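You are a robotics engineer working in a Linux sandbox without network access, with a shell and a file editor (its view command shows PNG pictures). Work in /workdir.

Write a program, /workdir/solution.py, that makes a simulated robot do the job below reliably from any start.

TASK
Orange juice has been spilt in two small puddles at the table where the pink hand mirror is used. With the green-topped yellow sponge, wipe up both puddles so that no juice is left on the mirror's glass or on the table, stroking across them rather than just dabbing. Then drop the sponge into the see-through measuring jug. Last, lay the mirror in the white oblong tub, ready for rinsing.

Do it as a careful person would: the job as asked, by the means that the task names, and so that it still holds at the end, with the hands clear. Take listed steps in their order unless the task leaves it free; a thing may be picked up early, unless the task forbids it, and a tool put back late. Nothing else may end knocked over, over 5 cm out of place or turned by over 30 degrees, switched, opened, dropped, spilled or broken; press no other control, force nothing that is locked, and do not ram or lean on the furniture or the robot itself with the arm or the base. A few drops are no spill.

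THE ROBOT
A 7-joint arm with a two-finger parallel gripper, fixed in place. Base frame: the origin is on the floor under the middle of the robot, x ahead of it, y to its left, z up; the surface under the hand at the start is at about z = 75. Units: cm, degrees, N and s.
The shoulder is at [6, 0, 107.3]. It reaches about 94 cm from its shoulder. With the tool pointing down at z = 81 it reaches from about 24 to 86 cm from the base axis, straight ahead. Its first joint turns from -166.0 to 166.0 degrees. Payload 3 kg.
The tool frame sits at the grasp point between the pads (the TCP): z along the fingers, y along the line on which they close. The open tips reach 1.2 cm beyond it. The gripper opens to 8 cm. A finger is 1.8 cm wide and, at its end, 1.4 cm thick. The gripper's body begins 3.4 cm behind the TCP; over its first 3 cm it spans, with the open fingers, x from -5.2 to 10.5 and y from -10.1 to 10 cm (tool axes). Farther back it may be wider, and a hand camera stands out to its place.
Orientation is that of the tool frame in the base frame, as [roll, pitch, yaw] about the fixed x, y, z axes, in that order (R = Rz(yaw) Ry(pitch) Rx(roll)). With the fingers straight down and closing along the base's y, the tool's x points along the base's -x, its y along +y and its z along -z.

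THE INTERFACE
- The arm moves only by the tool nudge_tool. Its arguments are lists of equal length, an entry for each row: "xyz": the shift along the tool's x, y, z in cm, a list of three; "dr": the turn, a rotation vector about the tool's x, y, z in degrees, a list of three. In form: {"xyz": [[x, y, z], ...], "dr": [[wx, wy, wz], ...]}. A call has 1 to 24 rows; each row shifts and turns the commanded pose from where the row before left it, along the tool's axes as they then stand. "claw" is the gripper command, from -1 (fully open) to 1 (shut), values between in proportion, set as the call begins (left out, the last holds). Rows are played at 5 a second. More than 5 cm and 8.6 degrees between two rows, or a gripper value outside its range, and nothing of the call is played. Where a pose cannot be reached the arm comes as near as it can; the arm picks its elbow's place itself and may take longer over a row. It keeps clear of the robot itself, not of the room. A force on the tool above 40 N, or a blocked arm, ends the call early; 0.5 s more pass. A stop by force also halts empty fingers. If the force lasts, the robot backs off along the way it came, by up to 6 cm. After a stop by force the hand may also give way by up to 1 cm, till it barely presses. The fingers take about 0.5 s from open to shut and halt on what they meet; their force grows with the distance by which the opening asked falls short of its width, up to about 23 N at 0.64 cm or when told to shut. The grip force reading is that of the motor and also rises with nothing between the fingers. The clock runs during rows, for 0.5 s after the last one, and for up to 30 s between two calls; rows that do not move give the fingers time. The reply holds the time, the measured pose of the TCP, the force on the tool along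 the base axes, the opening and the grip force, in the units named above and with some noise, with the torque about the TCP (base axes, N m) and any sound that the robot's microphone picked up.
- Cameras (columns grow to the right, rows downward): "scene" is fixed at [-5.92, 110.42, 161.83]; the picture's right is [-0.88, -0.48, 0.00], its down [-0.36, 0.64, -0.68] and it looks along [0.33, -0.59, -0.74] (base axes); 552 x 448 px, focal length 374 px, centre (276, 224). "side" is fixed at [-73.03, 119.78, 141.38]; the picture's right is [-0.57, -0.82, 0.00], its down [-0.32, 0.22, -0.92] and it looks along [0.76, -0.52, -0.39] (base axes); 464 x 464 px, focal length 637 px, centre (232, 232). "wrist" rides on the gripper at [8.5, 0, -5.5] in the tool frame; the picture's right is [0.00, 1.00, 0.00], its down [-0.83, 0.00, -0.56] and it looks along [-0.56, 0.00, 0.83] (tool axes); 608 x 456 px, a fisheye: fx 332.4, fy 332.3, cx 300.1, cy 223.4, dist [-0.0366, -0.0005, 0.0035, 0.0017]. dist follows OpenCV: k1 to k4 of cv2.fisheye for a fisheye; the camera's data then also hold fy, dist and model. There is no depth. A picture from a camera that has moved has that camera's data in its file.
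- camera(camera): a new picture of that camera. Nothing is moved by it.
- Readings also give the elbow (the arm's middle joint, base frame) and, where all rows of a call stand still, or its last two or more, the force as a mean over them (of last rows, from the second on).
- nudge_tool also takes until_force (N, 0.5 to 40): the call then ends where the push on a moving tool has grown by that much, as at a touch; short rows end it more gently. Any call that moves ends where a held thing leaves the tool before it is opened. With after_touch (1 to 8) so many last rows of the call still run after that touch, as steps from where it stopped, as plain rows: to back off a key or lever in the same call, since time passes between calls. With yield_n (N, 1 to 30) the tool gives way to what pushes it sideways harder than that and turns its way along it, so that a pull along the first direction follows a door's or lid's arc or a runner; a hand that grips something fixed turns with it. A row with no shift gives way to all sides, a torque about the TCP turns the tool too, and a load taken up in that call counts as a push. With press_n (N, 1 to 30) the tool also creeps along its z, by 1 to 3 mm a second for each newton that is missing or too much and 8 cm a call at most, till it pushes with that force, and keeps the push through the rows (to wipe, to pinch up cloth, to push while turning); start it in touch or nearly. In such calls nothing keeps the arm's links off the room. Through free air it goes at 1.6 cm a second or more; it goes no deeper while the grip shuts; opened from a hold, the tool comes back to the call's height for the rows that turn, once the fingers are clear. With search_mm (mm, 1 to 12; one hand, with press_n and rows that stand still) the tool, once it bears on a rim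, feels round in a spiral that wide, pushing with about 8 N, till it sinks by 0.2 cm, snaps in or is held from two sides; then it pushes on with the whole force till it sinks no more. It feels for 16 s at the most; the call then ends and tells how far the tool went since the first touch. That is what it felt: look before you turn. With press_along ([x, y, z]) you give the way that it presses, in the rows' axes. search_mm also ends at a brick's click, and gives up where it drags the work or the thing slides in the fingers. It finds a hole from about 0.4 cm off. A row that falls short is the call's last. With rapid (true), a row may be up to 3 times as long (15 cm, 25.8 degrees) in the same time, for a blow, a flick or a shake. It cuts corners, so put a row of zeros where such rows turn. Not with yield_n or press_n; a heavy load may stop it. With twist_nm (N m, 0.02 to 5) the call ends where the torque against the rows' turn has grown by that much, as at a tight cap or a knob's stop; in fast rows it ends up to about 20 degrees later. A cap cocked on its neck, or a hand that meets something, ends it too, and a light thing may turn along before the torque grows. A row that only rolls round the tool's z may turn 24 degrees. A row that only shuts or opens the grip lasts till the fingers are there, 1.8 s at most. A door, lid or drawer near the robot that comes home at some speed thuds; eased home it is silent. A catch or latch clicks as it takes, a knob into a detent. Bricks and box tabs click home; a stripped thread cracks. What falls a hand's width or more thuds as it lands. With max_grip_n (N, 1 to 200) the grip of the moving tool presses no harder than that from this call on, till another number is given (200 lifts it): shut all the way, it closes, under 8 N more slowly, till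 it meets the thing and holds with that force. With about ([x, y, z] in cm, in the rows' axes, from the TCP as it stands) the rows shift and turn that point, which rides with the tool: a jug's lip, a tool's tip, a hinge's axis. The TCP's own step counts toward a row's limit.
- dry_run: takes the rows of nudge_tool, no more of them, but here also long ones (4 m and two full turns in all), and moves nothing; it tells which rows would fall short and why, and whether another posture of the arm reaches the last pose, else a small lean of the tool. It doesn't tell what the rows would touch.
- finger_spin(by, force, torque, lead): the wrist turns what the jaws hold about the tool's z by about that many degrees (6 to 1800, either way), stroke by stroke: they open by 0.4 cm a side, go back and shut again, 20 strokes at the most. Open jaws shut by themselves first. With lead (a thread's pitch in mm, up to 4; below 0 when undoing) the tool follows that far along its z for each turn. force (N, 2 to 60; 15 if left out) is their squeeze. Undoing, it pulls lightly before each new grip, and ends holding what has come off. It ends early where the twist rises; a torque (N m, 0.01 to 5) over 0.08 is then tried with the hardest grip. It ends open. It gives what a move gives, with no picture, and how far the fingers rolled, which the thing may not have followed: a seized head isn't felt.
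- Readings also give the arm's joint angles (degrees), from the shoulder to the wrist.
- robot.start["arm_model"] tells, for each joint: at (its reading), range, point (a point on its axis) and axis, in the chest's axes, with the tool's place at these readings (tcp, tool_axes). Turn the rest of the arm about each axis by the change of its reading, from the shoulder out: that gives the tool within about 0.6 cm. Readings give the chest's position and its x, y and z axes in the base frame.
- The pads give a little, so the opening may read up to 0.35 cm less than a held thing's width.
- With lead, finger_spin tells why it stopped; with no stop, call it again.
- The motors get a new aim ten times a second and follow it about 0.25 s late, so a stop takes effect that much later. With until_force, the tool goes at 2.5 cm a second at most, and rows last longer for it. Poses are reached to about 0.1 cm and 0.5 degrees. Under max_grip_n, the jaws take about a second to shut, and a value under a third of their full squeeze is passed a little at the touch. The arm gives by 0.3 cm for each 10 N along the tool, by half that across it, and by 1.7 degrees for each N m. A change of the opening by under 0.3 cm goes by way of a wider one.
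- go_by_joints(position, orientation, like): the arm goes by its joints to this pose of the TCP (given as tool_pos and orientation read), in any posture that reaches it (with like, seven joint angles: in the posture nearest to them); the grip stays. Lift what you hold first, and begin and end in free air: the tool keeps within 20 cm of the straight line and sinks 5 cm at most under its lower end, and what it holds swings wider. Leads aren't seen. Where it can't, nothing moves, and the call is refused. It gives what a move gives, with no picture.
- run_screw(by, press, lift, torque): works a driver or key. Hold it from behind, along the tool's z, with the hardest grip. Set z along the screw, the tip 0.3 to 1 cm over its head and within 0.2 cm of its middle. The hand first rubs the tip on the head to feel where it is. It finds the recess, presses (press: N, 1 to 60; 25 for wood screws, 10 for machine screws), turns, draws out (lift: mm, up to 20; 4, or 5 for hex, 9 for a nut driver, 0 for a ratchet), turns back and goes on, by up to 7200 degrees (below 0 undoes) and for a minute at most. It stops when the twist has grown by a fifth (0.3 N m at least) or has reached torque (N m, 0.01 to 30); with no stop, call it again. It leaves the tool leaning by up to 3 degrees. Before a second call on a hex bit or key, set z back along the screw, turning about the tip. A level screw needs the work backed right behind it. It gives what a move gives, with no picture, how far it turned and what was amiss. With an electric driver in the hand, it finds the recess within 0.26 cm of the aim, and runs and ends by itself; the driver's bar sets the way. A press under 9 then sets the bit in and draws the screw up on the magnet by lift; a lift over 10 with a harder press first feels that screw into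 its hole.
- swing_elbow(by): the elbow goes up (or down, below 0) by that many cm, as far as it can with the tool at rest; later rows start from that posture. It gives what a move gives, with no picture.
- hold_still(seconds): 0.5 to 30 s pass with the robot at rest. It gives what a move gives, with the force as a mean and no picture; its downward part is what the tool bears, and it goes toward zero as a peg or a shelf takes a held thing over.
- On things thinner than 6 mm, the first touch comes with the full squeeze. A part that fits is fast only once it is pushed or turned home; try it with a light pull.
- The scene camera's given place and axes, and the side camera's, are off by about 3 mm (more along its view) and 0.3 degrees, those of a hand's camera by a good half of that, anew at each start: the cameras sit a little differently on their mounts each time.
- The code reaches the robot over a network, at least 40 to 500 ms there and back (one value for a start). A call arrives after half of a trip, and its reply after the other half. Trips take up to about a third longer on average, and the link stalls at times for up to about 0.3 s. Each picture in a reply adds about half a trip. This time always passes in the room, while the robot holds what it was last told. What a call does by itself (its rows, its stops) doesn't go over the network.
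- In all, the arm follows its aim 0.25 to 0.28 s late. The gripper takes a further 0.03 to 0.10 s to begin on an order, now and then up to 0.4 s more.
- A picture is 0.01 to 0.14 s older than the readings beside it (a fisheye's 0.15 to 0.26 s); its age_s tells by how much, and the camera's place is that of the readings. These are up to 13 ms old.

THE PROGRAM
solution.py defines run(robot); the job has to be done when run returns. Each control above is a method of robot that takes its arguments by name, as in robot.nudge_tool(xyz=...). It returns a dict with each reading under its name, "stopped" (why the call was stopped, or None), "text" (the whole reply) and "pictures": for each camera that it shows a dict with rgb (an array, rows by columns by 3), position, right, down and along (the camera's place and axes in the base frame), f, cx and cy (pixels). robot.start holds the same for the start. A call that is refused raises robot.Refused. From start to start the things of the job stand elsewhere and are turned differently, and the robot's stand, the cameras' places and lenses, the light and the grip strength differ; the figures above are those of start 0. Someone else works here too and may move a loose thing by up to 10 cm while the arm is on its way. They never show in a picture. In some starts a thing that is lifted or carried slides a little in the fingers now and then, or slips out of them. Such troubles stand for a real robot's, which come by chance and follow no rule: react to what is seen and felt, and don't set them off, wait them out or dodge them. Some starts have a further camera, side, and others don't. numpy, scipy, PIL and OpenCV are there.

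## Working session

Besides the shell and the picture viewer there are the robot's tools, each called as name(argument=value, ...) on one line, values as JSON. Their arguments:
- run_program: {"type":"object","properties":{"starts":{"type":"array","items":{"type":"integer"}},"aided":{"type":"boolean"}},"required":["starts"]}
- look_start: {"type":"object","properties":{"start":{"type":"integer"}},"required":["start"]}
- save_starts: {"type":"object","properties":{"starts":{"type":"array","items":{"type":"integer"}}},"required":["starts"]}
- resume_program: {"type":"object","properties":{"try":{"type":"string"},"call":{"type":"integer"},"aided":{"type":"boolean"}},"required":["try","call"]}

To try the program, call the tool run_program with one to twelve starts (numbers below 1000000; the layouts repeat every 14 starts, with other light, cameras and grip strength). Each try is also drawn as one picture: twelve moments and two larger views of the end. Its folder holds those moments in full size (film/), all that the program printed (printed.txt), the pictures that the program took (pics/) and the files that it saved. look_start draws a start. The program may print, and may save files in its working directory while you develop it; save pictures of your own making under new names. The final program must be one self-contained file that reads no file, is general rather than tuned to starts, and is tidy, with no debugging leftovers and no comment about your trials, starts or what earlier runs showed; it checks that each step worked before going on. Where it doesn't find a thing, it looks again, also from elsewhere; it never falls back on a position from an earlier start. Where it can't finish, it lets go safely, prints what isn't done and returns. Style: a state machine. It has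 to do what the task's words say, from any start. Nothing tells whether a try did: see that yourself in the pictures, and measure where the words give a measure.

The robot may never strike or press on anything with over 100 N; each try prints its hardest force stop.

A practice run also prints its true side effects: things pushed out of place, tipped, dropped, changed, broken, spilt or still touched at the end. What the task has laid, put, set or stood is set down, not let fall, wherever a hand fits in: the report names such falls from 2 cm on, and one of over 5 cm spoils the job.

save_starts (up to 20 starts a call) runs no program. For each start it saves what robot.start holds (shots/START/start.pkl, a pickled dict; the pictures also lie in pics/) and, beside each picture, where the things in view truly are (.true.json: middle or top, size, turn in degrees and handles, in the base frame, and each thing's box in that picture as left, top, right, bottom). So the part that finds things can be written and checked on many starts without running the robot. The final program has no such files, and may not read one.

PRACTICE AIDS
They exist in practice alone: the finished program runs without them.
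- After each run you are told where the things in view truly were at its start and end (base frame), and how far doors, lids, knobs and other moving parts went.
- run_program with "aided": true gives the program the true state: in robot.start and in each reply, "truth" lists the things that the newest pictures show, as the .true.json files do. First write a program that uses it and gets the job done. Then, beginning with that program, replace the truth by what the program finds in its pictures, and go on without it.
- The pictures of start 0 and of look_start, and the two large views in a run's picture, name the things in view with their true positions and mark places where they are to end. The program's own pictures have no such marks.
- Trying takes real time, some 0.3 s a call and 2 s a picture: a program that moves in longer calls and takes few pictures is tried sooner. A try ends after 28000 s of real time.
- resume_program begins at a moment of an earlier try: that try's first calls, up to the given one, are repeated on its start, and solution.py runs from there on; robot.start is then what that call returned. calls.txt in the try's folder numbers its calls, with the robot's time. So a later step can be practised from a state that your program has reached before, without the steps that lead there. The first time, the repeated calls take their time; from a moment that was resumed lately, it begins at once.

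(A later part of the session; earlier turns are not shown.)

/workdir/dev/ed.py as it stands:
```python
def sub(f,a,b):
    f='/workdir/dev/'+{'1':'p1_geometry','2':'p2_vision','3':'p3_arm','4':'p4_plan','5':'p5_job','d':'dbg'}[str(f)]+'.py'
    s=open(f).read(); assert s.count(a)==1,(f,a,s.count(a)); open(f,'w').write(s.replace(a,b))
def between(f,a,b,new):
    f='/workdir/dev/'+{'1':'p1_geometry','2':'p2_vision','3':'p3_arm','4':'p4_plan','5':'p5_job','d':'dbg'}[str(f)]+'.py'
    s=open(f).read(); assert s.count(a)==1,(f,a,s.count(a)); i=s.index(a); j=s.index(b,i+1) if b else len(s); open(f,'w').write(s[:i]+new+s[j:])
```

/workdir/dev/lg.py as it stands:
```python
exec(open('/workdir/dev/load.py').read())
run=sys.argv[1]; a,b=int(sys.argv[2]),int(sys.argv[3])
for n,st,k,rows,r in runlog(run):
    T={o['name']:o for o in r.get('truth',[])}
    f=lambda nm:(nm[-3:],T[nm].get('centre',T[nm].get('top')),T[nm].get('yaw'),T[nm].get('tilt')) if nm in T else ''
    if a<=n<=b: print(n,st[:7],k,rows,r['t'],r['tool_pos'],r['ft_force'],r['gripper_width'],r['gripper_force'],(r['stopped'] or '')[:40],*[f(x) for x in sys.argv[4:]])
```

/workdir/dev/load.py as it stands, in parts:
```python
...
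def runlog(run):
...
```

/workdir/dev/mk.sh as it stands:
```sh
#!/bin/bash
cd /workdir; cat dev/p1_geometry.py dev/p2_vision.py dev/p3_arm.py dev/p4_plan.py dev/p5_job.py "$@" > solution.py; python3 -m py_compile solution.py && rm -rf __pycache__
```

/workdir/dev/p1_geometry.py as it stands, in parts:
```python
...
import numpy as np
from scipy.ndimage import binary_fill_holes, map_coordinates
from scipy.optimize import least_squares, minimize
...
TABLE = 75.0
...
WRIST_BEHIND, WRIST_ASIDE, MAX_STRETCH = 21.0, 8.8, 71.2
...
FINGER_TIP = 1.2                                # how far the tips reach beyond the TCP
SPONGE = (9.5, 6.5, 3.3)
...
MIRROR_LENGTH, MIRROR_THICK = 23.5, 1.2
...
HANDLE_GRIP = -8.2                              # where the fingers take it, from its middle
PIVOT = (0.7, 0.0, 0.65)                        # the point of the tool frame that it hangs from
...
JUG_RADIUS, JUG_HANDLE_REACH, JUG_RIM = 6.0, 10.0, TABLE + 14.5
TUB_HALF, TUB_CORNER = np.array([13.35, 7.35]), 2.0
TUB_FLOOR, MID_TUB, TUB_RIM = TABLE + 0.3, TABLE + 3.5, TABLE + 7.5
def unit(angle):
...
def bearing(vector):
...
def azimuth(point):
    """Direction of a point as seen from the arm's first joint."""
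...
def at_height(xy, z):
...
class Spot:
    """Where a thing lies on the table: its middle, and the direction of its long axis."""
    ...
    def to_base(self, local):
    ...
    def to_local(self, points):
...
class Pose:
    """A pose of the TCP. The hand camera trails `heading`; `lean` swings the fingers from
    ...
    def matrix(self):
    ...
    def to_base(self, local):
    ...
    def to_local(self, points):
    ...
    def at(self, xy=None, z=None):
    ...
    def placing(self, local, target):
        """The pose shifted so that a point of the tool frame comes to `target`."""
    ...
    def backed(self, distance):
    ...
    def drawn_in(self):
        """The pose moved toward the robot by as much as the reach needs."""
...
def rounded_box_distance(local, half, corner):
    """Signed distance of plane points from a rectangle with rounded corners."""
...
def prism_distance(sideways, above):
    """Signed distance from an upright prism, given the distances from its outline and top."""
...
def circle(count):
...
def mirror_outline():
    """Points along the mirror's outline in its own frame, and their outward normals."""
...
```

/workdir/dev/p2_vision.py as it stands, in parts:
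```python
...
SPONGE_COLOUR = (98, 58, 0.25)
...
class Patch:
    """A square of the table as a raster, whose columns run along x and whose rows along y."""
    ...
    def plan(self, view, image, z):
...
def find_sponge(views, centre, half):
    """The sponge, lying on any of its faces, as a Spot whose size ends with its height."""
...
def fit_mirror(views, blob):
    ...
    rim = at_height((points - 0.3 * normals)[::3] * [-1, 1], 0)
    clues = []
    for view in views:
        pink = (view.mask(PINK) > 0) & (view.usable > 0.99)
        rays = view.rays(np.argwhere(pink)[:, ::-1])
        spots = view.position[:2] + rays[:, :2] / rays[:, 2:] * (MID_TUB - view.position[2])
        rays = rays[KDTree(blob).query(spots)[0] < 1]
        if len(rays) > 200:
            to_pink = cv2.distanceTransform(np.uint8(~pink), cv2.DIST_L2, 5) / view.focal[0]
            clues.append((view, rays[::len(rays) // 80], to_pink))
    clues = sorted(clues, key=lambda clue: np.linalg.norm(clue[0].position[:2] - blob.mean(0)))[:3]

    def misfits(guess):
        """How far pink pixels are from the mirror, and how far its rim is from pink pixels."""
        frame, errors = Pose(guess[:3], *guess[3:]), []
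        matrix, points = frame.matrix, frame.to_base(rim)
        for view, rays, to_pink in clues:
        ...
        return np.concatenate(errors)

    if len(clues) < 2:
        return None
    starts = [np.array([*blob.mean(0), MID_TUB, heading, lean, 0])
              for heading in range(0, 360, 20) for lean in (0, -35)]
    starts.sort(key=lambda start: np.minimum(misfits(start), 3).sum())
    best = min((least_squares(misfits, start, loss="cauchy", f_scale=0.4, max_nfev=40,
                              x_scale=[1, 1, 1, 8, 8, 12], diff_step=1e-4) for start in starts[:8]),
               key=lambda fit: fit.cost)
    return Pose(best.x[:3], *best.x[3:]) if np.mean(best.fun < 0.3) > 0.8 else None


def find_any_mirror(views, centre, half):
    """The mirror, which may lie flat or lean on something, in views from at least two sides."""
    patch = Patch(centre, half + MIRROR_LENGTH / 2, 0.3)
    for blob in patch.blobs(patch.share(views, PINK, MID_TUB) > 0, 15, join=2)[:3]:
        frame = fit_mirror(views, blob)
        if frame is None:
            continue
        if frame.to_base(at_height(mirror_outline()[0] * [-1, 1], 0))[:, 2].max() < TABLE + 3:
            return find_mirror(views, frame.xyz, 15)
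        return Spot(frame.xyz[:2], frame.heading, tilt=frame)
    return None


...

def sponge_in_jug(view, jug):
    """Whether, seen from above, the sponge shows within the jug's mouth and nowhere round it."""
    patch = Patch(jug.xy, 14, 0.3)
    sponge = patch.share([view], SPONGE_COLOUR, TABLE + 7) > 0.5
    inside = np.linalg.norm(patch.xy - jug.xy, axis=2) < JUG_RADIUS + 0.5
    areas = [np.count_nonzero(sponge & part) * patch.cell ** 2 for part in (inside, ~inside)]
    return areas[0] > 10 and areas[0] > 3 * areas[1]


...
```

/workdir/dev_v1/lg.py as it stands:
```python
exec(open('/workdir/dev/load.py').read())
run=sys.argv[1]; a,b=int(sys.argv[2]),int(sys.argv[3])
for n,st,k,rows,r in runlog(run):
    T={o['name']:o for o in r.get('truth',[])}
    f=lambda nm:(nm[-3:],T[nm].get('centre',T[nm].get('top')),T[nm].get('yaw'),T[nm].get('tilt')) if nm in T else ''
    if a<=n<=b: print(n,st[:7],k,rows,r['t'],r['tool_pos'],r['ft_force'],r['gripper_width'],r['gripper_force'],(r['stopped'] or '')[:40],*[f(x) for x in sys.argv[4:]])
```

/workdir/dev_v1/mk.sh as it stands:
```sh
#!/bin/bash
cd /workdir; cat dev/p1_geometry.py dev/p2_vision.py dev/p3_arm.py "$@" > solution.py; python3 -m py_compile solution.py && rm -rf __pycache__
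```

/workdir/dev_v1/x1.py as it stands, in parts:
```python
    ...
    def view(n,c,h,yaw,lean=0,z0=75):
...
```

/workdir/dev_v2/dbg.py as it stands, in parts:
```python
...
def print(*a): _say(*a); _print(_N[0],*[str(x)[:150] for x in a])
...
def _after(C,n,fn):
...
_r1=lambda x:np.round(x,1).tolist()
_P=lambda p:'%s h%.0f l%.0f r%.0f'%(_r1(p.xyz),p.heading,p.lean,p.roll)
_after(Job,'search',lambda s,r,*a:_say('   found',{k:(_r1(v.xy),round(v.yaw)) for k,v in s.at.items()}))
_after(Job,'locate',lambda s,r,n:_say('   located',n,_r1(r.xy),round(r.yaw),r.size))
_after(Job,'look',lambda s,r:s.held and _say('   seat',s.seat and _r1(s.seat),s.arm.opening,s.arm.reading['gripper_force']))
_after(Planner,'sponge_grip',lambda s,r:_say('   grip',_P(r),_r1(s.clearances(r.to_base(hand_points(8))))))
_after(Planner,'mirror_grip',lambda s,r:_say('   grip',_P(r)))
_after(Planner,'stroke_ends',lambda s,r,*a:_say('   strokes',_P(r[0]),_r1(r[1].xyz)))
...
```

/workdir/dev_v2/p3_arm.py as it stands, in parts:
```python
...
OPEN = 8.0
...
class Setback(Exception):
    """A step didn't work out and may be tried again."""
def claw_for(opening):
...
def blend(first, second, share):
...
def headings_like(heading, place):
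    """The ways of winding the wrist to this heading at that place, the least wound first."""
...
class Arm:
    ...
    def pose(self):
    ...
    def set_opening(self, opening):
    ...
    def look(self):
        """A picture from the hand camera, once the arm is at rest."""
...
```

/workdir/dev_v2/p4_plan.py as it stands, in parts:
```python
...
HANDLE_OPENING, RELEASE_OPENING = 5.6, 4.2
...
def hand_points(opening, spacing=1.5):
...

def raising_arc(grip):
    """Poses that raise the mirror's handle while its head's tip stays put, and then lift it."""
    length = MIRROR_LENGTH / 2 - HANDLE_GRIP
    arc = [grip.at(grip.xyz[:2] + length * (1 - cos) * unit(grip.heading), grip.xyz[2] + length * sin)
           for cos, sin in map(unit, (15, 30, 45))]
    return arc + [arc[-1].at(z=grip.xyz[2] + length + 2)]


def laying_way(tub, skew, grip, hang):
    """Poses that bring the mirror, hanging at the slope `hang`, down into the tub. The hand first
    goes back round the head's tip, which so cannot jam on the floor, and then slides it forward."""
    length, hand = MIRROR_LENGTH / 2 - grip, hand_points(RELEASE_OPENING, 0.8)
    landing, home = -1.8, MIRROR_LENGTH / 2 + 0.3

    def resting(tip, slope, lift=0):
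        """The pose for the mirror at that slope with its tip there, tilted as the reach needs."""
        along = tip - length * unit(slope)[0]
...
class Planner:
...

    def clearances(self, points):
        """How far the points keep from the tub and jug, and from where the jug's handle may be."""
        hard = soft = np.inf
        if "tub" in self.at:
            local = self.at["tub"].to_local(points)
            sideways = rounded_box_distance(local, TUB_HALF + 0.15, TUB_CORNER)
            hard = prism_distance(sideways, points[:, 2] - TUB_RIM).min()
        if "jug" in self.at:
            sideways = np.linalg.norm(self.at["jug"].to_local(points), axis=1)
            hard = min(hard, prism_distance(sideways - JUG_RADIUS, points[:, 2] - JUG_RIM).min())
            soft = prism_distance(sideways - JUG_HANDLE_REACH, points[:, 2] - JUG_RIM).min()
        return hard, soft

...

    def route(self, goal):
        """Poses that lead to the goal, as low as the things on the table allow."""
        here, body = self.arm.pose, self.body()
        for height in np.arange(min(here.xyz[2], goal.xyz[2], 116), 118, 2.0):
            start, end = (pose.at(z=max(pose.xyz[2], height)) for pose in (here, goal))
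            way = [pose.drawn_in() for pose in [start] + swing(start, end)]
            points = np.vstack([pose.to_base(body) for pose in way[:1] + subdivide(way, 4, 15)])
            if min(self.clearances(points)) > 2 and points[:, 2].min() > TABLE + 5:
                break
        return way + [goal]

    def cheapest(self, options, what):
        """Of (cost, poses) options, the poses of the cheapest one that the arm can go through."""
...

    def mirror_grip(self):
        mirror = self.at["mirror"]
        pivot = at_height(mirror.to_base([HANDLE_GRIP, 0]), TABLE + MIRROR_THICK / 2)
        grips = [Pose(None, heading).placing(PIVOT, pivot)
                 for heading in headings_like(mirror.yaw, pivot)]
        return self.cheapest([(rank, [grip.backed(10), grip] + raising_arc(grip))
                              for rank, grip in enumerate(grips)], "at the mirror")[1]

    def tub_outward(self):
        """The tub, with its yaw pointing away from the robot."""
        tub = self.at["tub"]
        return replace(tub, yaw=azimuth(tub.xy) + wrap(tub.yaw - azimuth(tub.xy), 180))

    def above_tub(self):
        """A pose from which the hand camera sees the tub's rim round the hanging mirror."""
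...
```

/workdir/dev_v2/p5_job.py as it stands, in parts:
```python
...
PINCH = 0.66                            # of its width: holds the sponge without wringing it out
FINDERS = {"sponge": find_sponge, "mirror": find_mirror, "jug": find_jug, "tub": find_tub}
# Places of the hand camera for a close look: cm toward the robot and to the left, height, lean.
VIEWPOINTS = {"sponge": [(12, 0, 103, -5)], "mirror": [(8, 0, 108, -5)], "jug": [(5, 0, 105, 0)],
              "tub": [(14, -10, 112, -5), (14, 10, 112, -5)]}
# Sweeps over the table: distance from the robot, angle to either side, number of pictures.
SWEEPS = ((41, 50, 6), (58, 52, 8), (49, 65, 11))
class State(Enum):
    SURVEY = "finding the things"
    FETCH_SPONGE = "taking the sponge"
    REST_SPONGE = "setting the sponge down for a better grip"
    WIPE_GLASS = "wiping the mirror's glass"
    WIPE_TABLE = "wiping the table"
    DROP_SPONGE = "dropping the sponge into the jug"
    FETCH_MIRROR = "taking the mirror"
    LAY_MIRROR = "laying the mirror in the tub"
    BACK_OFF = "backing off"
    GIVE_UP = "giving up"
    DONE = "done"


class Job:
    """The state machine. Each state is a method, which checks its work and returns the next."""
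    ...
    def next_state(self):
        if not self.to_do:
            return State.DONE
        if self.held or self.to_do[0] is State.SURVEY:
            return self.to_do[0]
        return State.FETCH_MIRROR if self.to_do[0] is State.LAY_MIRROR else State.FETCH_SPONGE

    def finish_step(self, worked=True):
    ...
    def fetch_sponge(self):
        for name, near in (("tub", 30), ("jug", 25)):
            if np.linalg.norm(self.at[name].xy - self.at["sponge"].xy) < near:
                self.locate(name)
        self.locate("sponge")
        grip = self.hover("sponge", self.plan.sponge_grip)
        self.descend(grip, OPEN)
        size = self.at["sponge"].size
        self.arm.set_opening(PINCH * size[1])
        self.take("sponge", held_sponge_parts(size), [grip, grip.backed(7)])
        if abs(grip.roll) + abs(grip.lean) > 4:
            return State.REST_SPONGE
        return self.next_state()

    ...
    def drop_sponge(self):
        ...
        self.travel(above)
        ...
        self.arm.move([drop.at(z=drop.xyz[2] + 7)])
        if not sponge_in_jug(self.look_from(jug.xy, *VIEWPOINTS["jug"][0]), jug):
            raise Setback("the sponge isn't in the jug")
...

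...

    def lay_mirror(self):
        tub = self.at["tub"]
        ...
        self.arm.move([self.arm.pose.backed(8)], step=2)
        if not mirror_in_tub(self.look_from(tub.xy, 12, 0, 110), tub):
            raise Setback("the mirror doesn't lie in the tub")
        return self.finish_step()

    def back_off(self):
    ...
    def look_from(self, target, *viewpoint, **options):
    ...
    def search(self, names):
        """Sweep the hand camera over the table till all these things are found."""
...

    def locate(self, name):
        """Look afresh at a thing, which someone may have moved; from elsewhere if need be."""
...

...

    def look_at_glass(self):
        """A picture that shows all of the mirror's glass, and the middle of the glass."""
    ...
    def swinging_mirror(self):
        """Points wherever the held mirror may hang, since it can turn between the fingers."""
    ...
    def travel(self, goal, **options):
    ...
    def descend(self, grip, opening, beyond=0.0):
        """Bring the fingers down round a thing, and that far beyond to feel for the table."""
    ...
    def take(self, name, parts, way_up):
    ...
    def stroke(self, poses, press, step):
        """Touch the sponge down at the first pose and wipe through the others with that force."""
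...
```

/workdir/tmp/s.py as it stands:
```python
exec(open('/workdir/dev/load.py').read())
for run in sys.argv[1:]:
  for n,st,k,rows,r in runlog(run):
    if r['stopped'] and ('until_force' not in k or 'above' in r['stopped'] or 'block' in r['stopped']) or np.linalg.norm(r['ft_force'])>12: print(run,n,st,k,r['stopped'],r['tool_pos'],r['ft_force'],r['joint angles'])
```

```bash
cd /workdir; python3 - <<'E'
exec(open('/workdir/dev/ed.py').read())
sub(2,"cv2.distanceTransform(np.uint8(~pink), cv2.DIST_L2, 5) / view.focal[0]","distance_transform_edt(~pink) / view.focal[0]")
sub(1,"import binary_fill_holes, map_coordinates","import binary_fill_holes, distance_transform_edt, map_coordinates")
sub(2,", diff_step=1e-4)",")")
sub(2,"max() < TABLE + 3:","max() < TABLE + 2.6:")
between(2,"def sponge_in_jug","",'''def sponge_in_jug(views, jug):
    """Whether the sponge shows within the jug's mouth only, and not as if lying on the table."""
    patch = Patch(jug.xy, 14, 0.3)
    sponge = patch.share(views, SPONGE_COLOUR, TABLE + 7) > 0.5
    inside = np.linalg.norm(patch.xy - jug.xy, axis=2) < JUG_RADIUS + 0.5
    areas = [np.count_nonzero(sponge & part) * patch.cell ** 2 for part in (inside, ~inside)]
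    lying = find_sponge(views, jug.xy, 14)
    return areas[0] > max(10, 3 * areas[1]) and not (lying and lying.size == SPONGE)


def mirror_in_tub(mirror, tub):
    """Whether all of the mirror is within the tub's walls and below its rim."""
    outline = mirror_outline()[0]
    points = (mirror.tilt.to_base(at_height(outline * [-1, 1], 0)) if mirror.tilt
              else at_height(mirror.to_base(outline), TABLE))
    within = rounded_box_distance(tub.to_local(points), TUB_HALF, TUB_CORNER).max() < 1.2
    return within and points[:, 2].max() < TUB_RIM - 1
''')
between(4,"def raising_arc","def laying_way",'''def raising_arc(grip, slope):
    """Poses that raise the mirror's handle from that slope, round its head's tip, and lift it."""
    length = MIRROR_LENGTH / 2 - HANDLE_GRIP
    arc = [grip]
    for share in (0.2, 0.4, 0.6, 0.8, 1):
        cos, sin = unit(slope + share * max(70 - slope, 0)) * (length + share) - unit(slope) * length
        arc.append(grip.at(grip.xyz[:2] - cos * unit(grip.heading), grip.xyz[2] + sin))
    return arc + [arc[-1].at(z=arc[-1].xyz[2] + 3)]


''')
between(4,"    def clearances(self","    def route(",'''    def clearances(self, points, hollow=False):
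        """How far the points keep from the tub and jug, and from where the jug's handle may be.
        The tub counts as solid, unless it is said to be hollow."""
        hard = soft = np.inf
        if "tub" in self.at:
            sideways = rounded_box_distance(self.at["tub"].to_local(points), TUB_HALF, TUB_CORNER)
            sideways = np.abs(sideways) - 0.4 if hollow else sideways - 0.15
            hard = prism_distance(sideways, points[:, 2] - TUB_RIM).min()
        if "jug" in self.at:
            sideways = np.linalg.norm(self.at["jug"].to_local(points), axis=1)
            hard = min(hard, prism_distance(sideways - JUG_RADIUS, points[:, 2] - JUG_RIM).min())
            soft = prism_distance(sideways - JUG_HANDLE_REACH, points[:, 2] - JUG_RIM).min()
        return hard, soft

    def crowding(self, points, margin, hollow=False):
        """A cost for coming near the tub or the jug, endless for touching them."""
        hard, soft = self.clearances(points, hollow)
        if hard < 0:
            return np.inf
        return 10 * max(0, margin - hard) + 0.3 * max(0, 3 - hard) + max(0, margin - soft)

''')
between(4,"    def mirror_grip(self)","    def tub_outward",'''    def handle_grips(self, mirror):
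        """The (cost, pose) options for gripping this mirror's handle, if the hand has room."""
        if mirror.tilt is None:
            pivot = at_height(mirror.to_base([HANDLE_GRIP, 0]), TABLE + MIRROR_THICK / 2)
            grips = [(0, Pose(None, mirror.yaw).placing(PIVOT, pivot))]
        else:
            across = mirror.tilt.matrix[:, 1]
            grips = [(abs(shift) + abs(lean) / 10 + 3 * (1 - share),
                      Pose(None, bearing(across) - 90, lean, share * np.degrees(np.arcsin(across[2])))
                      .placing(PIVOT, mirror.tilt.to_base([shift - HANDLE_GRIP, 0, 0])))
                     for shift, lean, share in product((0, 1, -1, -2.5), (0, 15, 30), (1, 0.5, 0))]
        hand, options = hand_points(HANDLE_OPENING, 0.7), []
        for cost, grip in grips:
            cost += self.crowding(grip.to_base(hand), 0.6, hollow=True)
            if cost < np.inf and grip.stretch < MAX_STRETCH + 1:
                options += [(cost + 5 * rank, replace(grip, heading=heading))
                            for rank, heading in enumerate(headings_like(grip.heading, grip.xyz))]
        return options

    def mirror_grip(self):
        return self.cheapest([(cost, [grip.backed(10)] + self.raising(grip))
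                              for cost, grip in self.handle_grips(self.at["mirror"])],
                             "at the mirror")[1]

    def raising(self, grip):
        tilt = self.at["mirror"].tilt
        slope = np.degrees(np.arcsin(tilt.matrix[2, 0])) if tilt else 0
        return [pose.drawn_in() for pose in raising_arc(grip, max(slope, 0))]

    def dragging(self, home):
        """The ends of a stroke of the fingertips that draws the flat mirror toward `home`, to
        where the hand has room to grip it."""
        mirror, hand = self.at["mirror"], hand_points(0)
        outline = at_height(mirror.to_base(mirror_outline()[0][::3]), TABLE)

        def rated(shift):
            moved = replace(mirror, xy=mirror.xy + shift)
            room = min(self.clearances(outline + at_height(shift * share, 0))[0] for share in (0.5, 1))
            grip = min([20] + [cost for cost, _ in self.handle_grips(moved)])
            return grip + 5 * max(0, 2 - room) + np.linalg.norm(moved.xy - home) / 4

        shift = min((far * way for far in (5, 10) for way in circle(16)), key=rated)
        options = []
        for along, wind, lean in product((3, 6, 9, 0, -4, -8), range(-180, 91, 15), (0, -12)):
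            spot = at_height(mirror.to_base([along, 0]), TABLE + MIRROR_THICK)
            first = Pose(None, azimuth(spot) - wind, lean).placing([0, 0, FINGER_TIP], spot)
            last = first.at(first.xyz[:2] + shift)
            cost = sum(self.crowding(blend(first, last, share).to_base(hand), 1)
                       for share in (0, 0.5, 1)) + abs(along - 3) / 2 - lean / 6 + abs(wind) / 150
            options.append((cost, [first.backed(3), first, last]))
        return self.cheapest(options, "at the mirror")[1:]

''')
sub(5,'"mirror": find_mirror,','"mirror": find_any_mirror,')
between(5,'VIEWPOINTS = {','# Sweeps','''VIEWPOINTS = {"sponge": [(12, 0, 103, -5)], "mirror": [(12, 10, 109, -5), (12, -10, 109, -5)],
              "jug": [(5, 0, 105, 0)], "tub": [(14, -10, 112, -5), (14, 10, 112, -5)]}
''')
sub(5,'''    FETCH_MIRROR = "taking the mirror"
''','''    CHECK_JUG = "looking for the sponge in the jug"
    FIND_MIRROR = "seeing where the mirror lies"
    DRAG_MIRROR = "drawing the mirror to where the hand has room"
    FETCH_MIRROR = "taking the mirror"
''')
sub(5,'''        return State.FETCH_MIRROR if self.to_do[0] is State.LAY_MIRROR else State.FETCH_SPONGE
''','''        if self.to_do[0] is State.LAY_MIRROR:
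            return State.FIND_MIRROR
        return State.CHECK_JUG if self.to_do[0] is State.DROP_SPONGE else State.FETCH_SPONGE
''')
sub(5,'''        grip = self.hover("sponge", self.plan.sponge_grip)''','''        grip = self.hover("sponge", find_sponge, self.plan.sponge_grip)''')
between(5,"        if not sponge_in_jug(self.look_from","    def lay_mirror",'''        return State.CHECK_JUG

    def check_jug(self):
        jug = self.at["jug"]
        views = [self.look_from(jug.xy, 5, left, 105, 0) for left in (-3, 3)]
        return self.finish_step() if sponge_in_jug(views, jug) else State.FETCH_SPONGE

    def find_mirror(self):
        tub, mirror = self.locate("tub"), self.locate("mirror")
        if mirror_in_tub(mirror, tub):
            return self.finish_step()
        return State.FETCH_MIRROR if mirror.tilt or self.plan.handle_grips(mirror) else State.DRAG_MIRROR

    def drag_mirror(self):
        ends = self.plan.dragging(self.at["puddle"].xy)
        self.arm.set_opening(0)
        self.stroke(ends, press=4, step=0.8)
        return State.FIND_MIRROR

    def fetch_mirror(self):
        if self.at["mirror"].tilt:
            grip = self.plan.mirror_grip()
            self.travel(grip.backed(11))
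            self.descend(grip, HANDLE_OPENING)
        else:
            grip = self.hover("mirror", find_mirror, self.plan.mirror_grip)
            self.descend(grip, HANDLE_OPENING, beyond=0.4)
        self.arm.set_opening(0)
        self.seat = HANDLE_GRIP, 70
        self.take("mirror", self.swinging_mirror(), self.plan.raising(grip))
        return State.LAY_MIRROR

''')
sub(5,'''        if not mirror_in_tub(self.look_from(tub.xy, 12, 0, 110), tub):
            raise Setback("the mirror doesn't lie in the tub")
        return self.finish_step()
''','''        return State.FIND_MIRROR
''')
between(5,"    def locate(self","    def look_at_glass",'''    def look_for(self, name, place):
        views = [self.look_from(place, *viewpoint) for viewpoint in VIEWPOINTS[name]]
        return FINDERS[name](views, place, 14 if name in ("tub", "jug") else 24)

    def locate(self, name):
        """Look afresh at a thing, which someone may have moved; from elsewhere if need be."""
        last = Spot(self.at[name].xy, azimuth(self.at[name].xy))
        for place in last.to_base([(0, 0), (0, 9), (8, 0), (0, -9), (-8, 0)]):
            found = self.look_for(name, place)
            if found:
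                break
        else:
            self.search([name])
            found = self.at[name]
        if np.linalg.norm(found.xy - place) > 6:
            found = self.look_for(name, found.xy) or found
        self.at[name] = found
        return found

    def hover(self, name, find, plan_grip):
        """Bring the open hand over a thing and see it again from there. Returns the grip."""
        for _ in range(3):
            last = self.at[name].xy
            self.travel(plan_grip().backed(11), claw=claw_for(OPEN))
            seen = find([self.look()], last, 20)
            if seen is None:
                raise Setback(f"the {name} is no longer in sight")
            self.at[name] = seen
            if np.linalg.norm(seen.xy - last) < 1.5:
                return plan_grip()
        raise Setback(f"the {name} doesn't stay put")

''')
sub('d',"_r1(r.xy),round(r.yaw),r.size))","_r1(r.xy),round(r.yaw),r.size,r.tilt and _P(r.tilt)))")
sub('d',"_after(Planner,'mirror_grip'","_after(Planner,'dragging',lambda s,r,*a:print('   drag',_P(r[0]),_r1(r[1].xyz)))\n_after(Planner,'mirror_grip'")
E
cat > dev/inj_mirror.py <<'E'

# ---- test overlay: skip the wiping, let the mirror fall near the tub a few times
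_init=Job.__init__
def _init2(self,robot):
    _init(self,robot); self.to_do=[State.SURVEY,State.DROP_SPONGE,State.LAY_MIRROR]; self.drops=0
    self.rng=np.random.default_rng(int(abs(robot.start['tool_pos'][0])*1000+robot.start['pictures']['wrist']['rgb'].sum())%100000)
Job.__init__=_init2
MOST_SETBACKS=8
_lay=Job.lay_mirror
def _lay2(self):
    if self.drops<3:
        self.drops+=1
        p=self.plan.above_tub(); tub=self.plan.tub_outward()
        self.travel(p)
        xy=tub.to_base([self.rng.uniform(-21,-11),self.rng.uniform(-9,9)])
        self.travel(replace(p.at(xy),heading=p.heading+self.rng.uniform(-40,40)).drawn_in())
        self.arm.set_opening(5)
    return _lay(self)
Job.lay_mirror=_lay2
_fm=Job.find_mirror
def _fm2(self):
    r=_fm(self); m=self.at['mirror']
    T=[o for o in self.arm.reading.get('truth',[]) if o['name']=='hand mirror']
    print('mirror',_P(m.tilt) if m.tilt else (_r1(m.xy),round(m.yaw)),'true',T and (T[0]['centre'],T[0]['yaw'],T[0]['tilt']),r.name)
    return r
Job.find_mirror=_fm2
E
dev/mk.sh dev/dbg.py dev/inj_mirror.py; python3 - <<'E'
exec(open('/workdir/dev/load.py').read())
# sanity: sign of the roll in a tilted grip
t=Pose(np.array([60,30,81.]),67,-25,20); a=t.matrix[:,1]
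for s in (1,-1): print(s,Pose(None,bearing(a)-90,0,s*np.degrees(np.arcsin(a[2]))).matrix[:,1].round(2),a.round(2))
print(np.degrees(np.arcsin(t.matrix[2,0])))
for p in raising_arc(Pose(np.array([60,0,76.2]),0),0): print(p.xyz.round(1))
E
```

```text
1 [-0.81  0.5   0.31] [-0.81  0.5   0.31]
-1 [-0.81  0.5  -0.31] [-0.81  0.5   0.31]
24.999999999999986
[60.   0.  76.2]
[60.4  0.  81.1]
[62.   0.  85.8]
[64.7  0.  90. ]
[68.3  0.  93.4]
[72.8  0.  95.9]
[72.8  0.  98.9]
```

```bash
cd /workdir; sed -i 's/FIND_MIRROR/CHECK_MIRROR/g; s/def find_mirror(self)/def check_mirror(self)/' dev/p5_job.py; sed -i 's/Job.find_mirror/Job.check_mirror/g' dev/inj_mirror.py; dev/mk.sh dev/dbg.py dev/inj_mirror.py
```

```text
(no output)
```

run_program(starts=[8,3,2,5,7,12], aided=true)

```text
start 8: the program ran to its end; ended at 362 s after 241 calls; force stops 1, the hardest at 40 N; side effects: none; picture: runs/020_start8/film.png
truly, at the start (base frame, cm): sponge middle [53.4, 15.6, 76.6]; measuring jug middle [43.0, -4.1, 82.2], turned -177.0 degrees; hand mirror middle [42.0, 35.0, 75.6], turned -90.0 degrees; soaking tub top [69.0, 37.0, 75.3], turned -158.0 degrees
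truly, at the end (base frame, cm): sponge middle [44.8, -4.5, 80.1]; measuring jug middle [43.0, -4.1, 82.2], turned -177.0 degrees; hand mirror middle [69.3, 37.1, 76.0], turned 22.0 degrees; soaking tub top [69.0, 37.1, 75.3], turned -158.0 degrees; soaking tub middle [69.0, 37.1, 78.7], turned -158.0 degrees; lilac hairbrush middle [65.6, 56.0, 76.4], turned 3.0 degrees; flat hair tangle middle [76.7, -9.5, 78.2]; round hair tangle middle [80.6, -8.8, 78.2]; mint hairbrush middle [72.6, -9.8, 76.4], turned 6.0 degrees
truly, parts that move: top right table drawer slides from 0 (shut) to 344 (open) mm: 0 at the start, 0 to 0 on the way, 0 at the end; centre table drawer slides from 0 (shut) to 344 (open) mm: 0 at the start, 0 to 0 on the way, 0 at the end; top left table drawer slides from 0 (shut) to 344 (open) mm: 0 at the start, 0 to 0 on the way, 0 at the end; middle left table drawer slides from 0 (shut) to 344 (open) mm: 0 at the start, 0 to 0 on the way, 0 at the end; table cupboard door turns from 0 (shut) to 105 (open) degrees: 0 at the start, 0 to 0 on the way, 0 at the end
94 mirror ([42.1, 34.9], 271) true ([42.0, 35.0, 75.6], -90.0, 0) FETCH_MIRROR
109 Setback in laying the mirror in the tub: the mirror isn't in the fingers.
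133 mirror ([38.2, 32.2], 17) true ([38.1, 32.2, 75.6], 17.0, 0) FETCH_MIRROR
146 Setback in laying the mirror in the tub: the mirror isn't in the fingers.
170 mirror ([45.6, 14.7], 357) true ([45.5, 14.8, 75.6], -3.0, 0) FETCH_MIRROR
183 Setback in laying the mirror in the tub: the mirror isn't in the fingers.
207 mirror ([33.8, 33.7], 357) true ([33.6, 33.7, 75.6], -3.0, 0) FETCH_MIRROR
241 mirror ([69.7, 37.1], 23) true ([69.3, 37.1, 76.0], 22.0, 0) DONE
241 The job is done.

start 3: the program ran to its end; ended at 405 s after 357 calls; force stops 0; side effects: none; picture: runs/020_start3/film.png
truly, at the start (base frame, cm): sponge middle [30.8, 67.8, 76.6]; measuring jug middle [46.6, 16.4, 82.2], turned -59.0 degrees; hand mirror middle [8.5, 58.0, 75.6], turned -45.0 degrees; soaking tub top [54.8, 64.5, 75.3], turned -136.0 degrees
truly, at the end (base frame, cm): sponge middle [45.5, 17.2, 80.1]; measuring jug middle [46.6, 16.4, 82.2], turned -59.0 degrees; hand mirror middle [54.2, 63.6, 76.0], turned 44.0 degrees; soaking tub top [53.7, 63.0, 75.3], turned -137.0 degrees; flat hair tangle middle [64.5, 51.0, 78.2]; round hair tangle middle [66.7, 54.3, 78.2]; mint hairbrush middle [61.8, 48.0, 76.4], turned 51.0 degrees; soaking tub middle [53.7, 63.0, 78.7], turned -137.0 degrees; long hair tangle middle [73.6, 43.0, 78.2]; small hair tangle middle [77.2, 45.3, 78.2]; pink hairbrush middle [70.5, 39.7, 76.4], turned 40.0 degrees; brush-cleaning rake middle [84.9, 35.3, 75.7], turned -45.0 degrees; old toothbrush middle [91.9, 42.5, 75.8], turned -45.0 degrees
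truly, parts that move: top right table drawer slides from 0 (shut) to 344 (open) mm: 0 at the start, 0 to 0 on the way, 0 at the end; centre table drawer slides from 0 (shut) to 344 (open) mm: 0 at the start, 0 to 0 on the way, 0 at the end; middle right table drawer slides from 0 (shut) to 344 (open) mm: 0 at the start, 0 to 0 on the way, 0 at the end
91 mirror ([8.5, 58.0], 315) true ([8.5, 58.0, 75.6], -45.0, 0) FETCH_MIRROR
106 Setback in laying the mirror in the tub: the mirror isn't in the fingers.
130 mirror ([37.8, 44.7], 96) true ([37.9, 44.6, 75.6], 96.0, 0) FETCH_MIRROR
143 Setback in laying the mirror in the tub: the mirror isn't in the fingers.
224 mirror [44.5, 55.2, 83.6] h38 l-15 r-89 true ([44.6, 55.7, 83.0], 40.0, 89) FETCH_MIRROR
234 Setback in laying the mirror in the tub: the mirror isn't in the fingers.
258 mirror ([33.2, 35.5], 57) true ([33.2, 35.3, 75.6], 57.0, 0) FETCH_MIRROR
357 mirror ([54.3, 63.8], 44) true ([54.2, 63.6, 76.0], 44.0, 0) DONE
357 The job is done.

start 2: the program ran to its end; ended at 308 s after 242 calls; force stops 0; side effects: soak tub was pushed out of place; hand mirror was dropped, not set down; picture: runs/020_start2/film.png
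truly, at the start (base frame, cm): sponge middle [57.4, 13.8, 76.6]; measuring jug middle [41.8, -18.2, 82.2], turned 6.0 degrees; hand mirror middle [42.0, 35.0, 75.6], turned -90.0 degrees; soaking tub top [77.4, 20.1, 75.3], turned 42.0 degrees
truly, at the end (base frame, cm): sponge middle [39.4, -18.6, 80.1]; measuring jug middle [41.8, -18.2, 82.2], turned 6.0 degrees; hand mirror middle [74.7, 24.4, 76.0], turned 33.0 degrees; soaking tub top [74.1, 24.2, 75.3], turned 33.0 degrees; soaking tub middle [74.1, 24.2, 78.7], turned 33.0 degrees; flat hair tangle middle [76.7, -9.5, 78.2]; round hair tangle middle [80.6, -8.8, 78.2]; mint hairbrush middle [72.6, -9.8, 76.4], turned 6.0 degrees; long hair tangle middle [77.4, -21.7, 78.2]; small hair tangle middle [81.6, -22.6, 78.2]; pink hairbrush middle [72.9, -21.8, 76.4], turned -5.0 degrees
truly, parts that move: top right table drawer slides from 0 (shut) to 344 (open) mm: 0 at the start, 0 to 0 on the way, 0 at the end; centre table drawer slides from 0 (shut) to 344 (open) mm: 0 at the start, 0 to 0 on the way, 0 at the end
55 rest None
117 mirror ([42.0, 34.7], 270) true ([42.0, 35.0, 75.6], -90.0, 0) FETCH_MIRROR
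132 MOVED soaking tub [77.4 20.1 78.7] [78.4 23.5 78.7] fetch_mirror d33
132 Setback in laying the mirror in the tub: the mirror isn't in the fingers.
156 mirror ([62.8, -2.0], 25) true ([63.0, -1.9, 75.6], 25.0, 0) FETCH_MIRROR
169 MOVED soaking tub [78.4 23.5 78.7] [76.3 23.1 78.7] fetch_mirror d31
169 Setback in laying the mirror in the tub: the mirror isn't in the fingers.
185 mirror [71.4, 14.1, 80.9] h78 l-23 r3 true ([71.6, 14.7, 80.8], 75.0, 25) FETCH_MIRROR
192 MOVED soaking tub [76.4 23.1 78.7] [75.1 25.1 78.7] fetch_mirror d22
195 MOVED soaking tub [75.1 25.1 78.7] [74.1 24.2 78.7] fetch_mirror d29
195 Setback in laying the mirror in the tub: the mirror isn't in the fingers.
211 mirror [65.8, 18.9, 81.2] h25 l-26 r-2 true ([66.0, 19.2, 81.2], 24.0, 28) FETCH_MIRROR
242 mirror ([74.8, 24.3], 33) true ([74.7, 24.4, 76.0], 33.0, 0) DONE
242 The job is done.

start 5: the program ran to its end; ended at 165 s after 121 calls; force stops 0; side effects: hand mirror was dropped, not set down; hand mirror was let fall 27 cm into its place; picture: runs/020_start5/film.png
truly, at the start (base frame, cm): sponge middle [55.4, 32.6, 76.6]; measuring jug middle [48.8, 3.0, 82.2], turned -34.0 degrees; hand mirror middle [42.0, 40.0, 75.6], turned -90.0 degrees; soaking tub top [84.1, 20.8, 75.3], turned 152.0 degrees
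truly, at the end (base frame, cm): sponge middle [47.6, 3.5, 80.1]; measuring jug middle [48.8, 3.0, 82.2], turned -34.0 degrees; hand mirror middle [83.6, 20.7, 76.0], turned -39.0 degrees; soaking tub top [83.7, 20.9, 75.3], turned 151.0 degrees; round hair tangle middle [80.6, -3.8, 78.2]; soaking tub middle [83.7, 20.9, 78.7], turned 151.0 degrees; flat hair tangle middle [76.7, -4.5, 78.2]; mint hairbrush middle [72.6, -4.8, 76.4], turned 6.0 degrees; long hair tangle middle [77.4, -16.7, 78.2]; small hair tangle middle [81.6, -17.6, 78.2]; pink hairbrush middle [72.9, -16.8, 76.4], turned -5.0 degrees
truly, parts that move: top right table drawer slides from 0 (shut) to 344 (open) mm: 0 at the start, 0 to 0 on the way, 0 at the end; centre table drawer slides from 0 (shut) to 344 (open) mm: 0 at the start, 0 to 0 on the way, 0 at the end; top left table drawer slides from 0 (shut) to 344 (open) mm: 0 at the start, 0 to 0 on the way, 0 at the end; middle left table drawer slides from 0 (shut) to 344 (open) mm: 0 at the start, 0 to 0 on the way, 0 at the end
82 mirror ([42.1, 39.9], 271) true ([42.0, 40.0, 75.6], -90.0, 0) FETCH_MIRROR
97 Setback in laying the mirror in the tub: the mirror isn't in the fingers.
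121 mirror [83.5, 20.9, 76.5] h322 l3 r-8 true ([83.6, 20.7, 76.0], -39.0, 0) DONE
121 The job is done.

start 7: the program ran to its end; ended at 345 s after 269 calls; force stops 0; side effects: none; picture: runs/020_start7/film.png
truly, at the start (base frame, cm): sponge middle [31.4, 56.3, 76.6]; measuring jug middle [32.8, 28.8, 82.2], turned 151.0 degrees; hand mirror middle [8.5, 58.0, 75.6], turned -45.0 degrees; soaking tub top [49.0, 72.2, 75.3], turned -85.0 degrees
truly, at the end (base frame, cm): sponge middle [34.3, 27.7, 80.1]; measuring jug middle [32.8, 28.8, 82.2], turned 151.0 degrees; hand mirror middle [49.8, 71.1, 76.0], turned 95.0 degrees; soaking tub top [49.7, 71.9, 75.3], turned -85.0 degrees; flat hair tangle middle [64.8, 50.8, 78.2]; round hair tangle middle [67.1, 54.1, 78.2]; soaking tub middle [49.7, 71.9, 78.7], turned -85.0 degrees; mint hairbrush middle [62.2, 47.8, 76.4], turned 52.0 degrees; long hair tangle middle [73.6, 42.9, 78.2]; small hair tangle middle [77.2, 45.3, 78.2]; pink hairbrush middle [70.5, 39.7, 76.4], turned 40.0 degrees
truly, parts that move: top right table drawer slides from 0 (shut) to 344 (open) mm: 0 at the start, 0 to 0 on the way, 0 at the end; centre table drawer slides from 0 (shut) to 344 (open) mm: 0 at the start, 0 to 0 on the way, 0 at the end; top left table drawer slides from 0 (shut) to 344 (open) mm: 0 at the start, 0 to 0 on the way, 0 at the end; middle left table drawer slides from 0 (shut) to 344 (open) mm: 0 at the start, 0 to 0 on the way, 0 at the end; middle right table drawer slides from 0 (shut) to 344 (open) mm: 0 at the start, 0 to 0 on the way, 0 at the end
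90 mirror ([8.6, 58.2], 315) true ([8.5, 58.0, 75.6], -45.0, 0) FETCH_MIRROR
98 MOVED hand mirror [ 8.5 58.  75.6] [ 6.6 65.6 75.6] fetch_mirror d8
99 Setback in taking the mirror: the fingers met something on their way down.
125 mirror ([6.7, 65.7], 313) true ([6.6, 65.6, 75.6], -47.0, 0) FETCH_MIRROR
140 Setback in laying the mirror in the tub: the mirror isn't in the fingers.
164 mirror ([48.8, 46.0], 78) true ([48.7, 45.9, 75.6], 78.0, 0) FETCH_MIRROR
177 Setback in laying the mirror in the tub: the mirror isn't in the fingers.
201 mirror ([47.5, 38.7], 133) true ([47.4, 38.8, 75.6], 133.0, 0) FETCH_MIRROR
214 Setback in laying the mirror in the tub: the mirror isn't in the fingers.
238 mirror [57.9, 42.9, 77.5] h110 l-8 r-3 true ([58.0, 43.0, 77.0], 111.0, 7) FETCH_MIRROR
269 mirror ([50.0, 71.4], 94) true ([49.8, 71.1, 76.0], 95.0, 0) DONE
269 The job is done.

start 12: the program ran to its end; ended at 241 s after 158 calls; force stops 0; side effects: hand mirror was dropped, not set down; hand mirror was let fall 19 cm into its place; picture: runs/020_start12/film.png
truly, at the start (base frame, cm): sponge middle [32.2, 60.2, 76.6]; measuring jug middle [32.6, 30.0, 82.2], turned 43.0 degrees; hand mirror middle [4.3, 63.0, 75.6], turned 40.0 degrees; soaking tub top [41.4, 82.0, 75.3], turned -136.0 degrees
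truly, at the end (base frame, cm): sponge middle [31.7, 28.6, 80.1]; measuring jug middle [32.6, 30.0, 82.2], turned 43.0 degrees; hand mirror middle [42.5, 82.4, 76.0], turned 53.0 degrees; soaking tub top [41.2, 81.6, 75.3], turned -138.0 degrees; soaking tub middle [41.2, 81.6, 78.7], turned -138.0 degrees; flat hair tangle middle [60.9, 54.6, 78.2]; round hair tangle middle [63.2, 57.8, 78.2]; mint hairbrush middle [58.3, 51.5, 76.4], turned 51.0 degrees; long hair tangle middle [70.1, 46.5, 78.2]; pink hairbrush middle [67.0, 43.2, 76.4], turned 40.0 degrees; small hair tangle middle [73.7, 48.8, 78.2]
truly, parts that move: top right table drawer slides from 0 (shut) to 344 (open) mm: 0 at the start, 0 to 0 on the way, 0 at the end; centre table drawer slides from 0 (shut) to 344 (open) mm: 0 at the start, 0 to 0 on the way, 0 at the end; top left table drawer slides from 0 (shut) to 344 (open) mm: 0 at the start, 0 to 0 on the way, 0 at the end
59 rest [-3.7, 2.2]
121 mirror ([4.7, 62.9], 40) true ([4.3, 63.0, 75.6], 40.0, 0) FETCH_MIRROR
134 Setback in laying the mirror in the tub: the mirror isn't in the fingers.
158 mirror ([42.9, 82.3], 53) true ([42.5, 82.4, 76.0], 53.0, 0) DONE
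158 The job is done.
```

```bash
cd /workdir; python3 tmp/s.py 020_start8 | cut -c1-200; grep -n "passed its limit" -r runs/020_start8/log.txt | head -3; python3 - <<'E'
exec(open('/workdir/dev/load.py').read())
for n,st,k,rows,r in runlog('020_start8'):
    if r['stopped'] and 'limit' in r['stopped']: print(n,st,k,rows,r['stopped'][:30],r['tool_pos'])
E
echo; awk '$1>=195' runs/020_start2/log.txt | cut -c1-150; python3 dev/lg.py 020_start2 212 230 'hand mirror' | cut -c1-200; echo;  awk '$1>=143' runs/020_start3/log.txt | grep -v "find_tub\|>>" | cut -c1-150
```

```text
178 fetch_mirror {'until_force': 3} 12 stopped in row 12: the force o [37.81, 15.32, 76.25]

 195    call  ['heard: thud'] [65.57, 17.42, 105.24] 4.99 0.0
 195 MOVED soaking tub [75.1 25.1 78.7] [74.1 24.2 78.7] fetch_mirror d29
 195 Setback in laying the mirror in the tub: the mirror isn't in the fingers.
 195 >> back_off t=256
 195 >> check_mirror t=256
 203    located tub [73.9, 23.9] 33 () None
 211    located mirror [65.8, 18.9] 25 () [65.8, 18.9, 81.2] h25 l-26 r-2
 211 mirror [65.8, 18.9, 81.2] h25 l-26 r-2 true ([66.0, 19.2, 81.2], 24.0, 28) FETCH_MIRROR
 211 >> fetch_mirror t=269
 212    grip [59.7, 16.2, 85.4] h26 l0 r-2
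 218 >> lay_mirror t=284
 221    seat [-8.2, 50.0] 2.59 34.6
 221    find_tub ([74.7, 24.3], 33)
 222    lay [71.5, 22.4, 95.9] h33 l0 r-0 -> [68.0, 20.2, 79.5] h33 l0 r-0
 226 >> check_mirror t=296
 234    located tub [74.0, 24.0] 34 () None
 242    located mirror [74.8, 24.3] 33 () None
 242 mirror ([74.8, 24.3], 33) true ([74.7, 24.4, 76.0], 33.0, 0) DONE
 242 The job is done.
213 fetch_m {} 3 271.1 [59.67, 16.25, 96.48] [-0.2, -0.1, -0.1] 4.99 0.1  ('ror', [66.0, 19.2, 81.2], 24.0, 28)
214 fetch_m {'claw': -0.3999999999999999} 1 272.4 [59.54, 16.37, 94.95] [-0.1, 0.0, 0.1] 5.59 0.0  ('ror', [66.0, 19.2, 81.2], 24.0, 28)
215 fetch_m {'until_force': 4} 17 276.4 [59.47, 16.31, 87.07] [0.7, -0.7, 0.3] 5.59 0.1  ('ror', [66.0, 19.2, 81.2], 24.0, 28)
216 fetch_m {'until_force': 3} 12 279.4 [59.66, 16.1, 85.36] [-0.4, 0.0, -0.5] 5.59 0.1  ('ror', [66.0, 19.2, 81.2], 24.0, 28)
217 fetch_m {'claw': 1.0} 4 281.0 [59.62, 16.14, 85.33] [-0.9, -0.1, 0.0] 2.59 34.5  ('ror', [66.1, 19.2, 81.2], 25.0, 27)
218 fetch_m {} 12 284.0 [69.44, 20.86, 99.35] [-0.1, -0.8, -0.9] 2.59 34.9  ('ror', [74.0, 22.8, 92.5], 23.0, 50)
219 lay_mir {} 4 285.4 [69.77, 21.12, 105.59] [0.4, -0.1, -1.2] 2.59 35.1  ('ror', [73.6, 23.6, 98.4], 33.0, 54)
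223 lay_mir {} 20 292.0 [68.06, 20.24, 80.17] [0.7, -0.3, -0.4] 2.59 35.3  ('ror', [74.8, 24.6, 78.3], 33.0, 12)
224 lay_mir {'until_force': 5} 2 293.0 [68.12, 20.22, 79.55] [-0.1, 0.0, -0.5] 2.59 34.8  ('ror', [74.9, 24.6, 77.9], 33.0, 10)
225 lay_mir {'claw': -0.050000000000000044} 4 294.6 [68.13, 20.21, 79.56] [0.2, -0.1, -0.6] 4.19 0.1  ('ror', [74.7, 24.4, 76.0], 33.0, 0)
226 lay_mir {} 4 296.0 [68.15, 20.27, 87.56] [-0.1, 0.4, -0.5] 4.19 0.0  ('ror', [74.7, 24.4, 76.0], 33.0, 0)
228 check_m {} 5 297.7 [71.54, 12.57, 105.72] [-0.6, 0.0, 0.5] 4.19 0.0  ('ror', [74.7, 24.4, 76.0], 33.0, 0)

 143    call  ['heard: thud'] [45.15, 52.37, 105.27] 4.99 0.1
 143 Setback in laying the mirror in the tub: the mirror isn't in the fingers.
 208    found {'sponge': ([45.8, 17.6], 76), 'mirror': ([45.2, 52.4], 97), 'jug': ([45.8, 17.6], 0), 'tub': ([53.7, 63.2], 42), 'puddle': ([21.8, 42.0
 216    located tub [53.7, 63.2] 42 () None
 224    located mirror [44.5, 55.2] 38 () [44.5, 55.2, 83.6] h38 l-15 r-89
 224 mirror [44.5, 55.2, 83.6] h38 l-15 r-89 true ([44.6, 55.7, 83.0], 40.0, 89) FETCH_MIRROR
 225    grip [37.3, 50.6, 86.0] h125 l0 r-75
 234    call  ['heard: thud'] [42.31, 46.12, 105.52] 5.05 0.1
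 234 Setback in laying the mirror in the tub: the mirror isn't in the fingers.
 242    located tub [53.7, 63.2] 43 () None
 258    located mirror [33.2, 35.5] 57 () None
 258 mirror ([33.2, 35.5], 57) true ([33.2, 35.3, 75.6], 57.0, 0) FETCH_MIRROR
 259    grip [29.2, 29.2, 76.2] h57 l0 r0
 263    grip [29.0, 28.9, 76.2] h57 l0 r0
 271    seat [-8.2, 59.0] 2.6 27.2
 272    lay [51.7, 61.3, 95.9] h43 l0 r0 -> [48.6, 58.5, 79.5] h43 l0 r0
 341    found {'sponge': ([45.8, 17.6], 76), 'mirror': ([53.7, 63.2], 57), 'jug': ([45.8, 17.6], 0), 'tub': ([53.7, 63.2], 43), 'puddle': ([21.8, 42.0
 349    located tub [53.7, 63.2] 43 () None
 357    located mirror [54.3, 63.8] 44 () None
 357 mirror ([54.3, 63.8], 44) true ([54.2, 63.6, 76.0], 44.0, 0) DONE
 357 The job is done.
```

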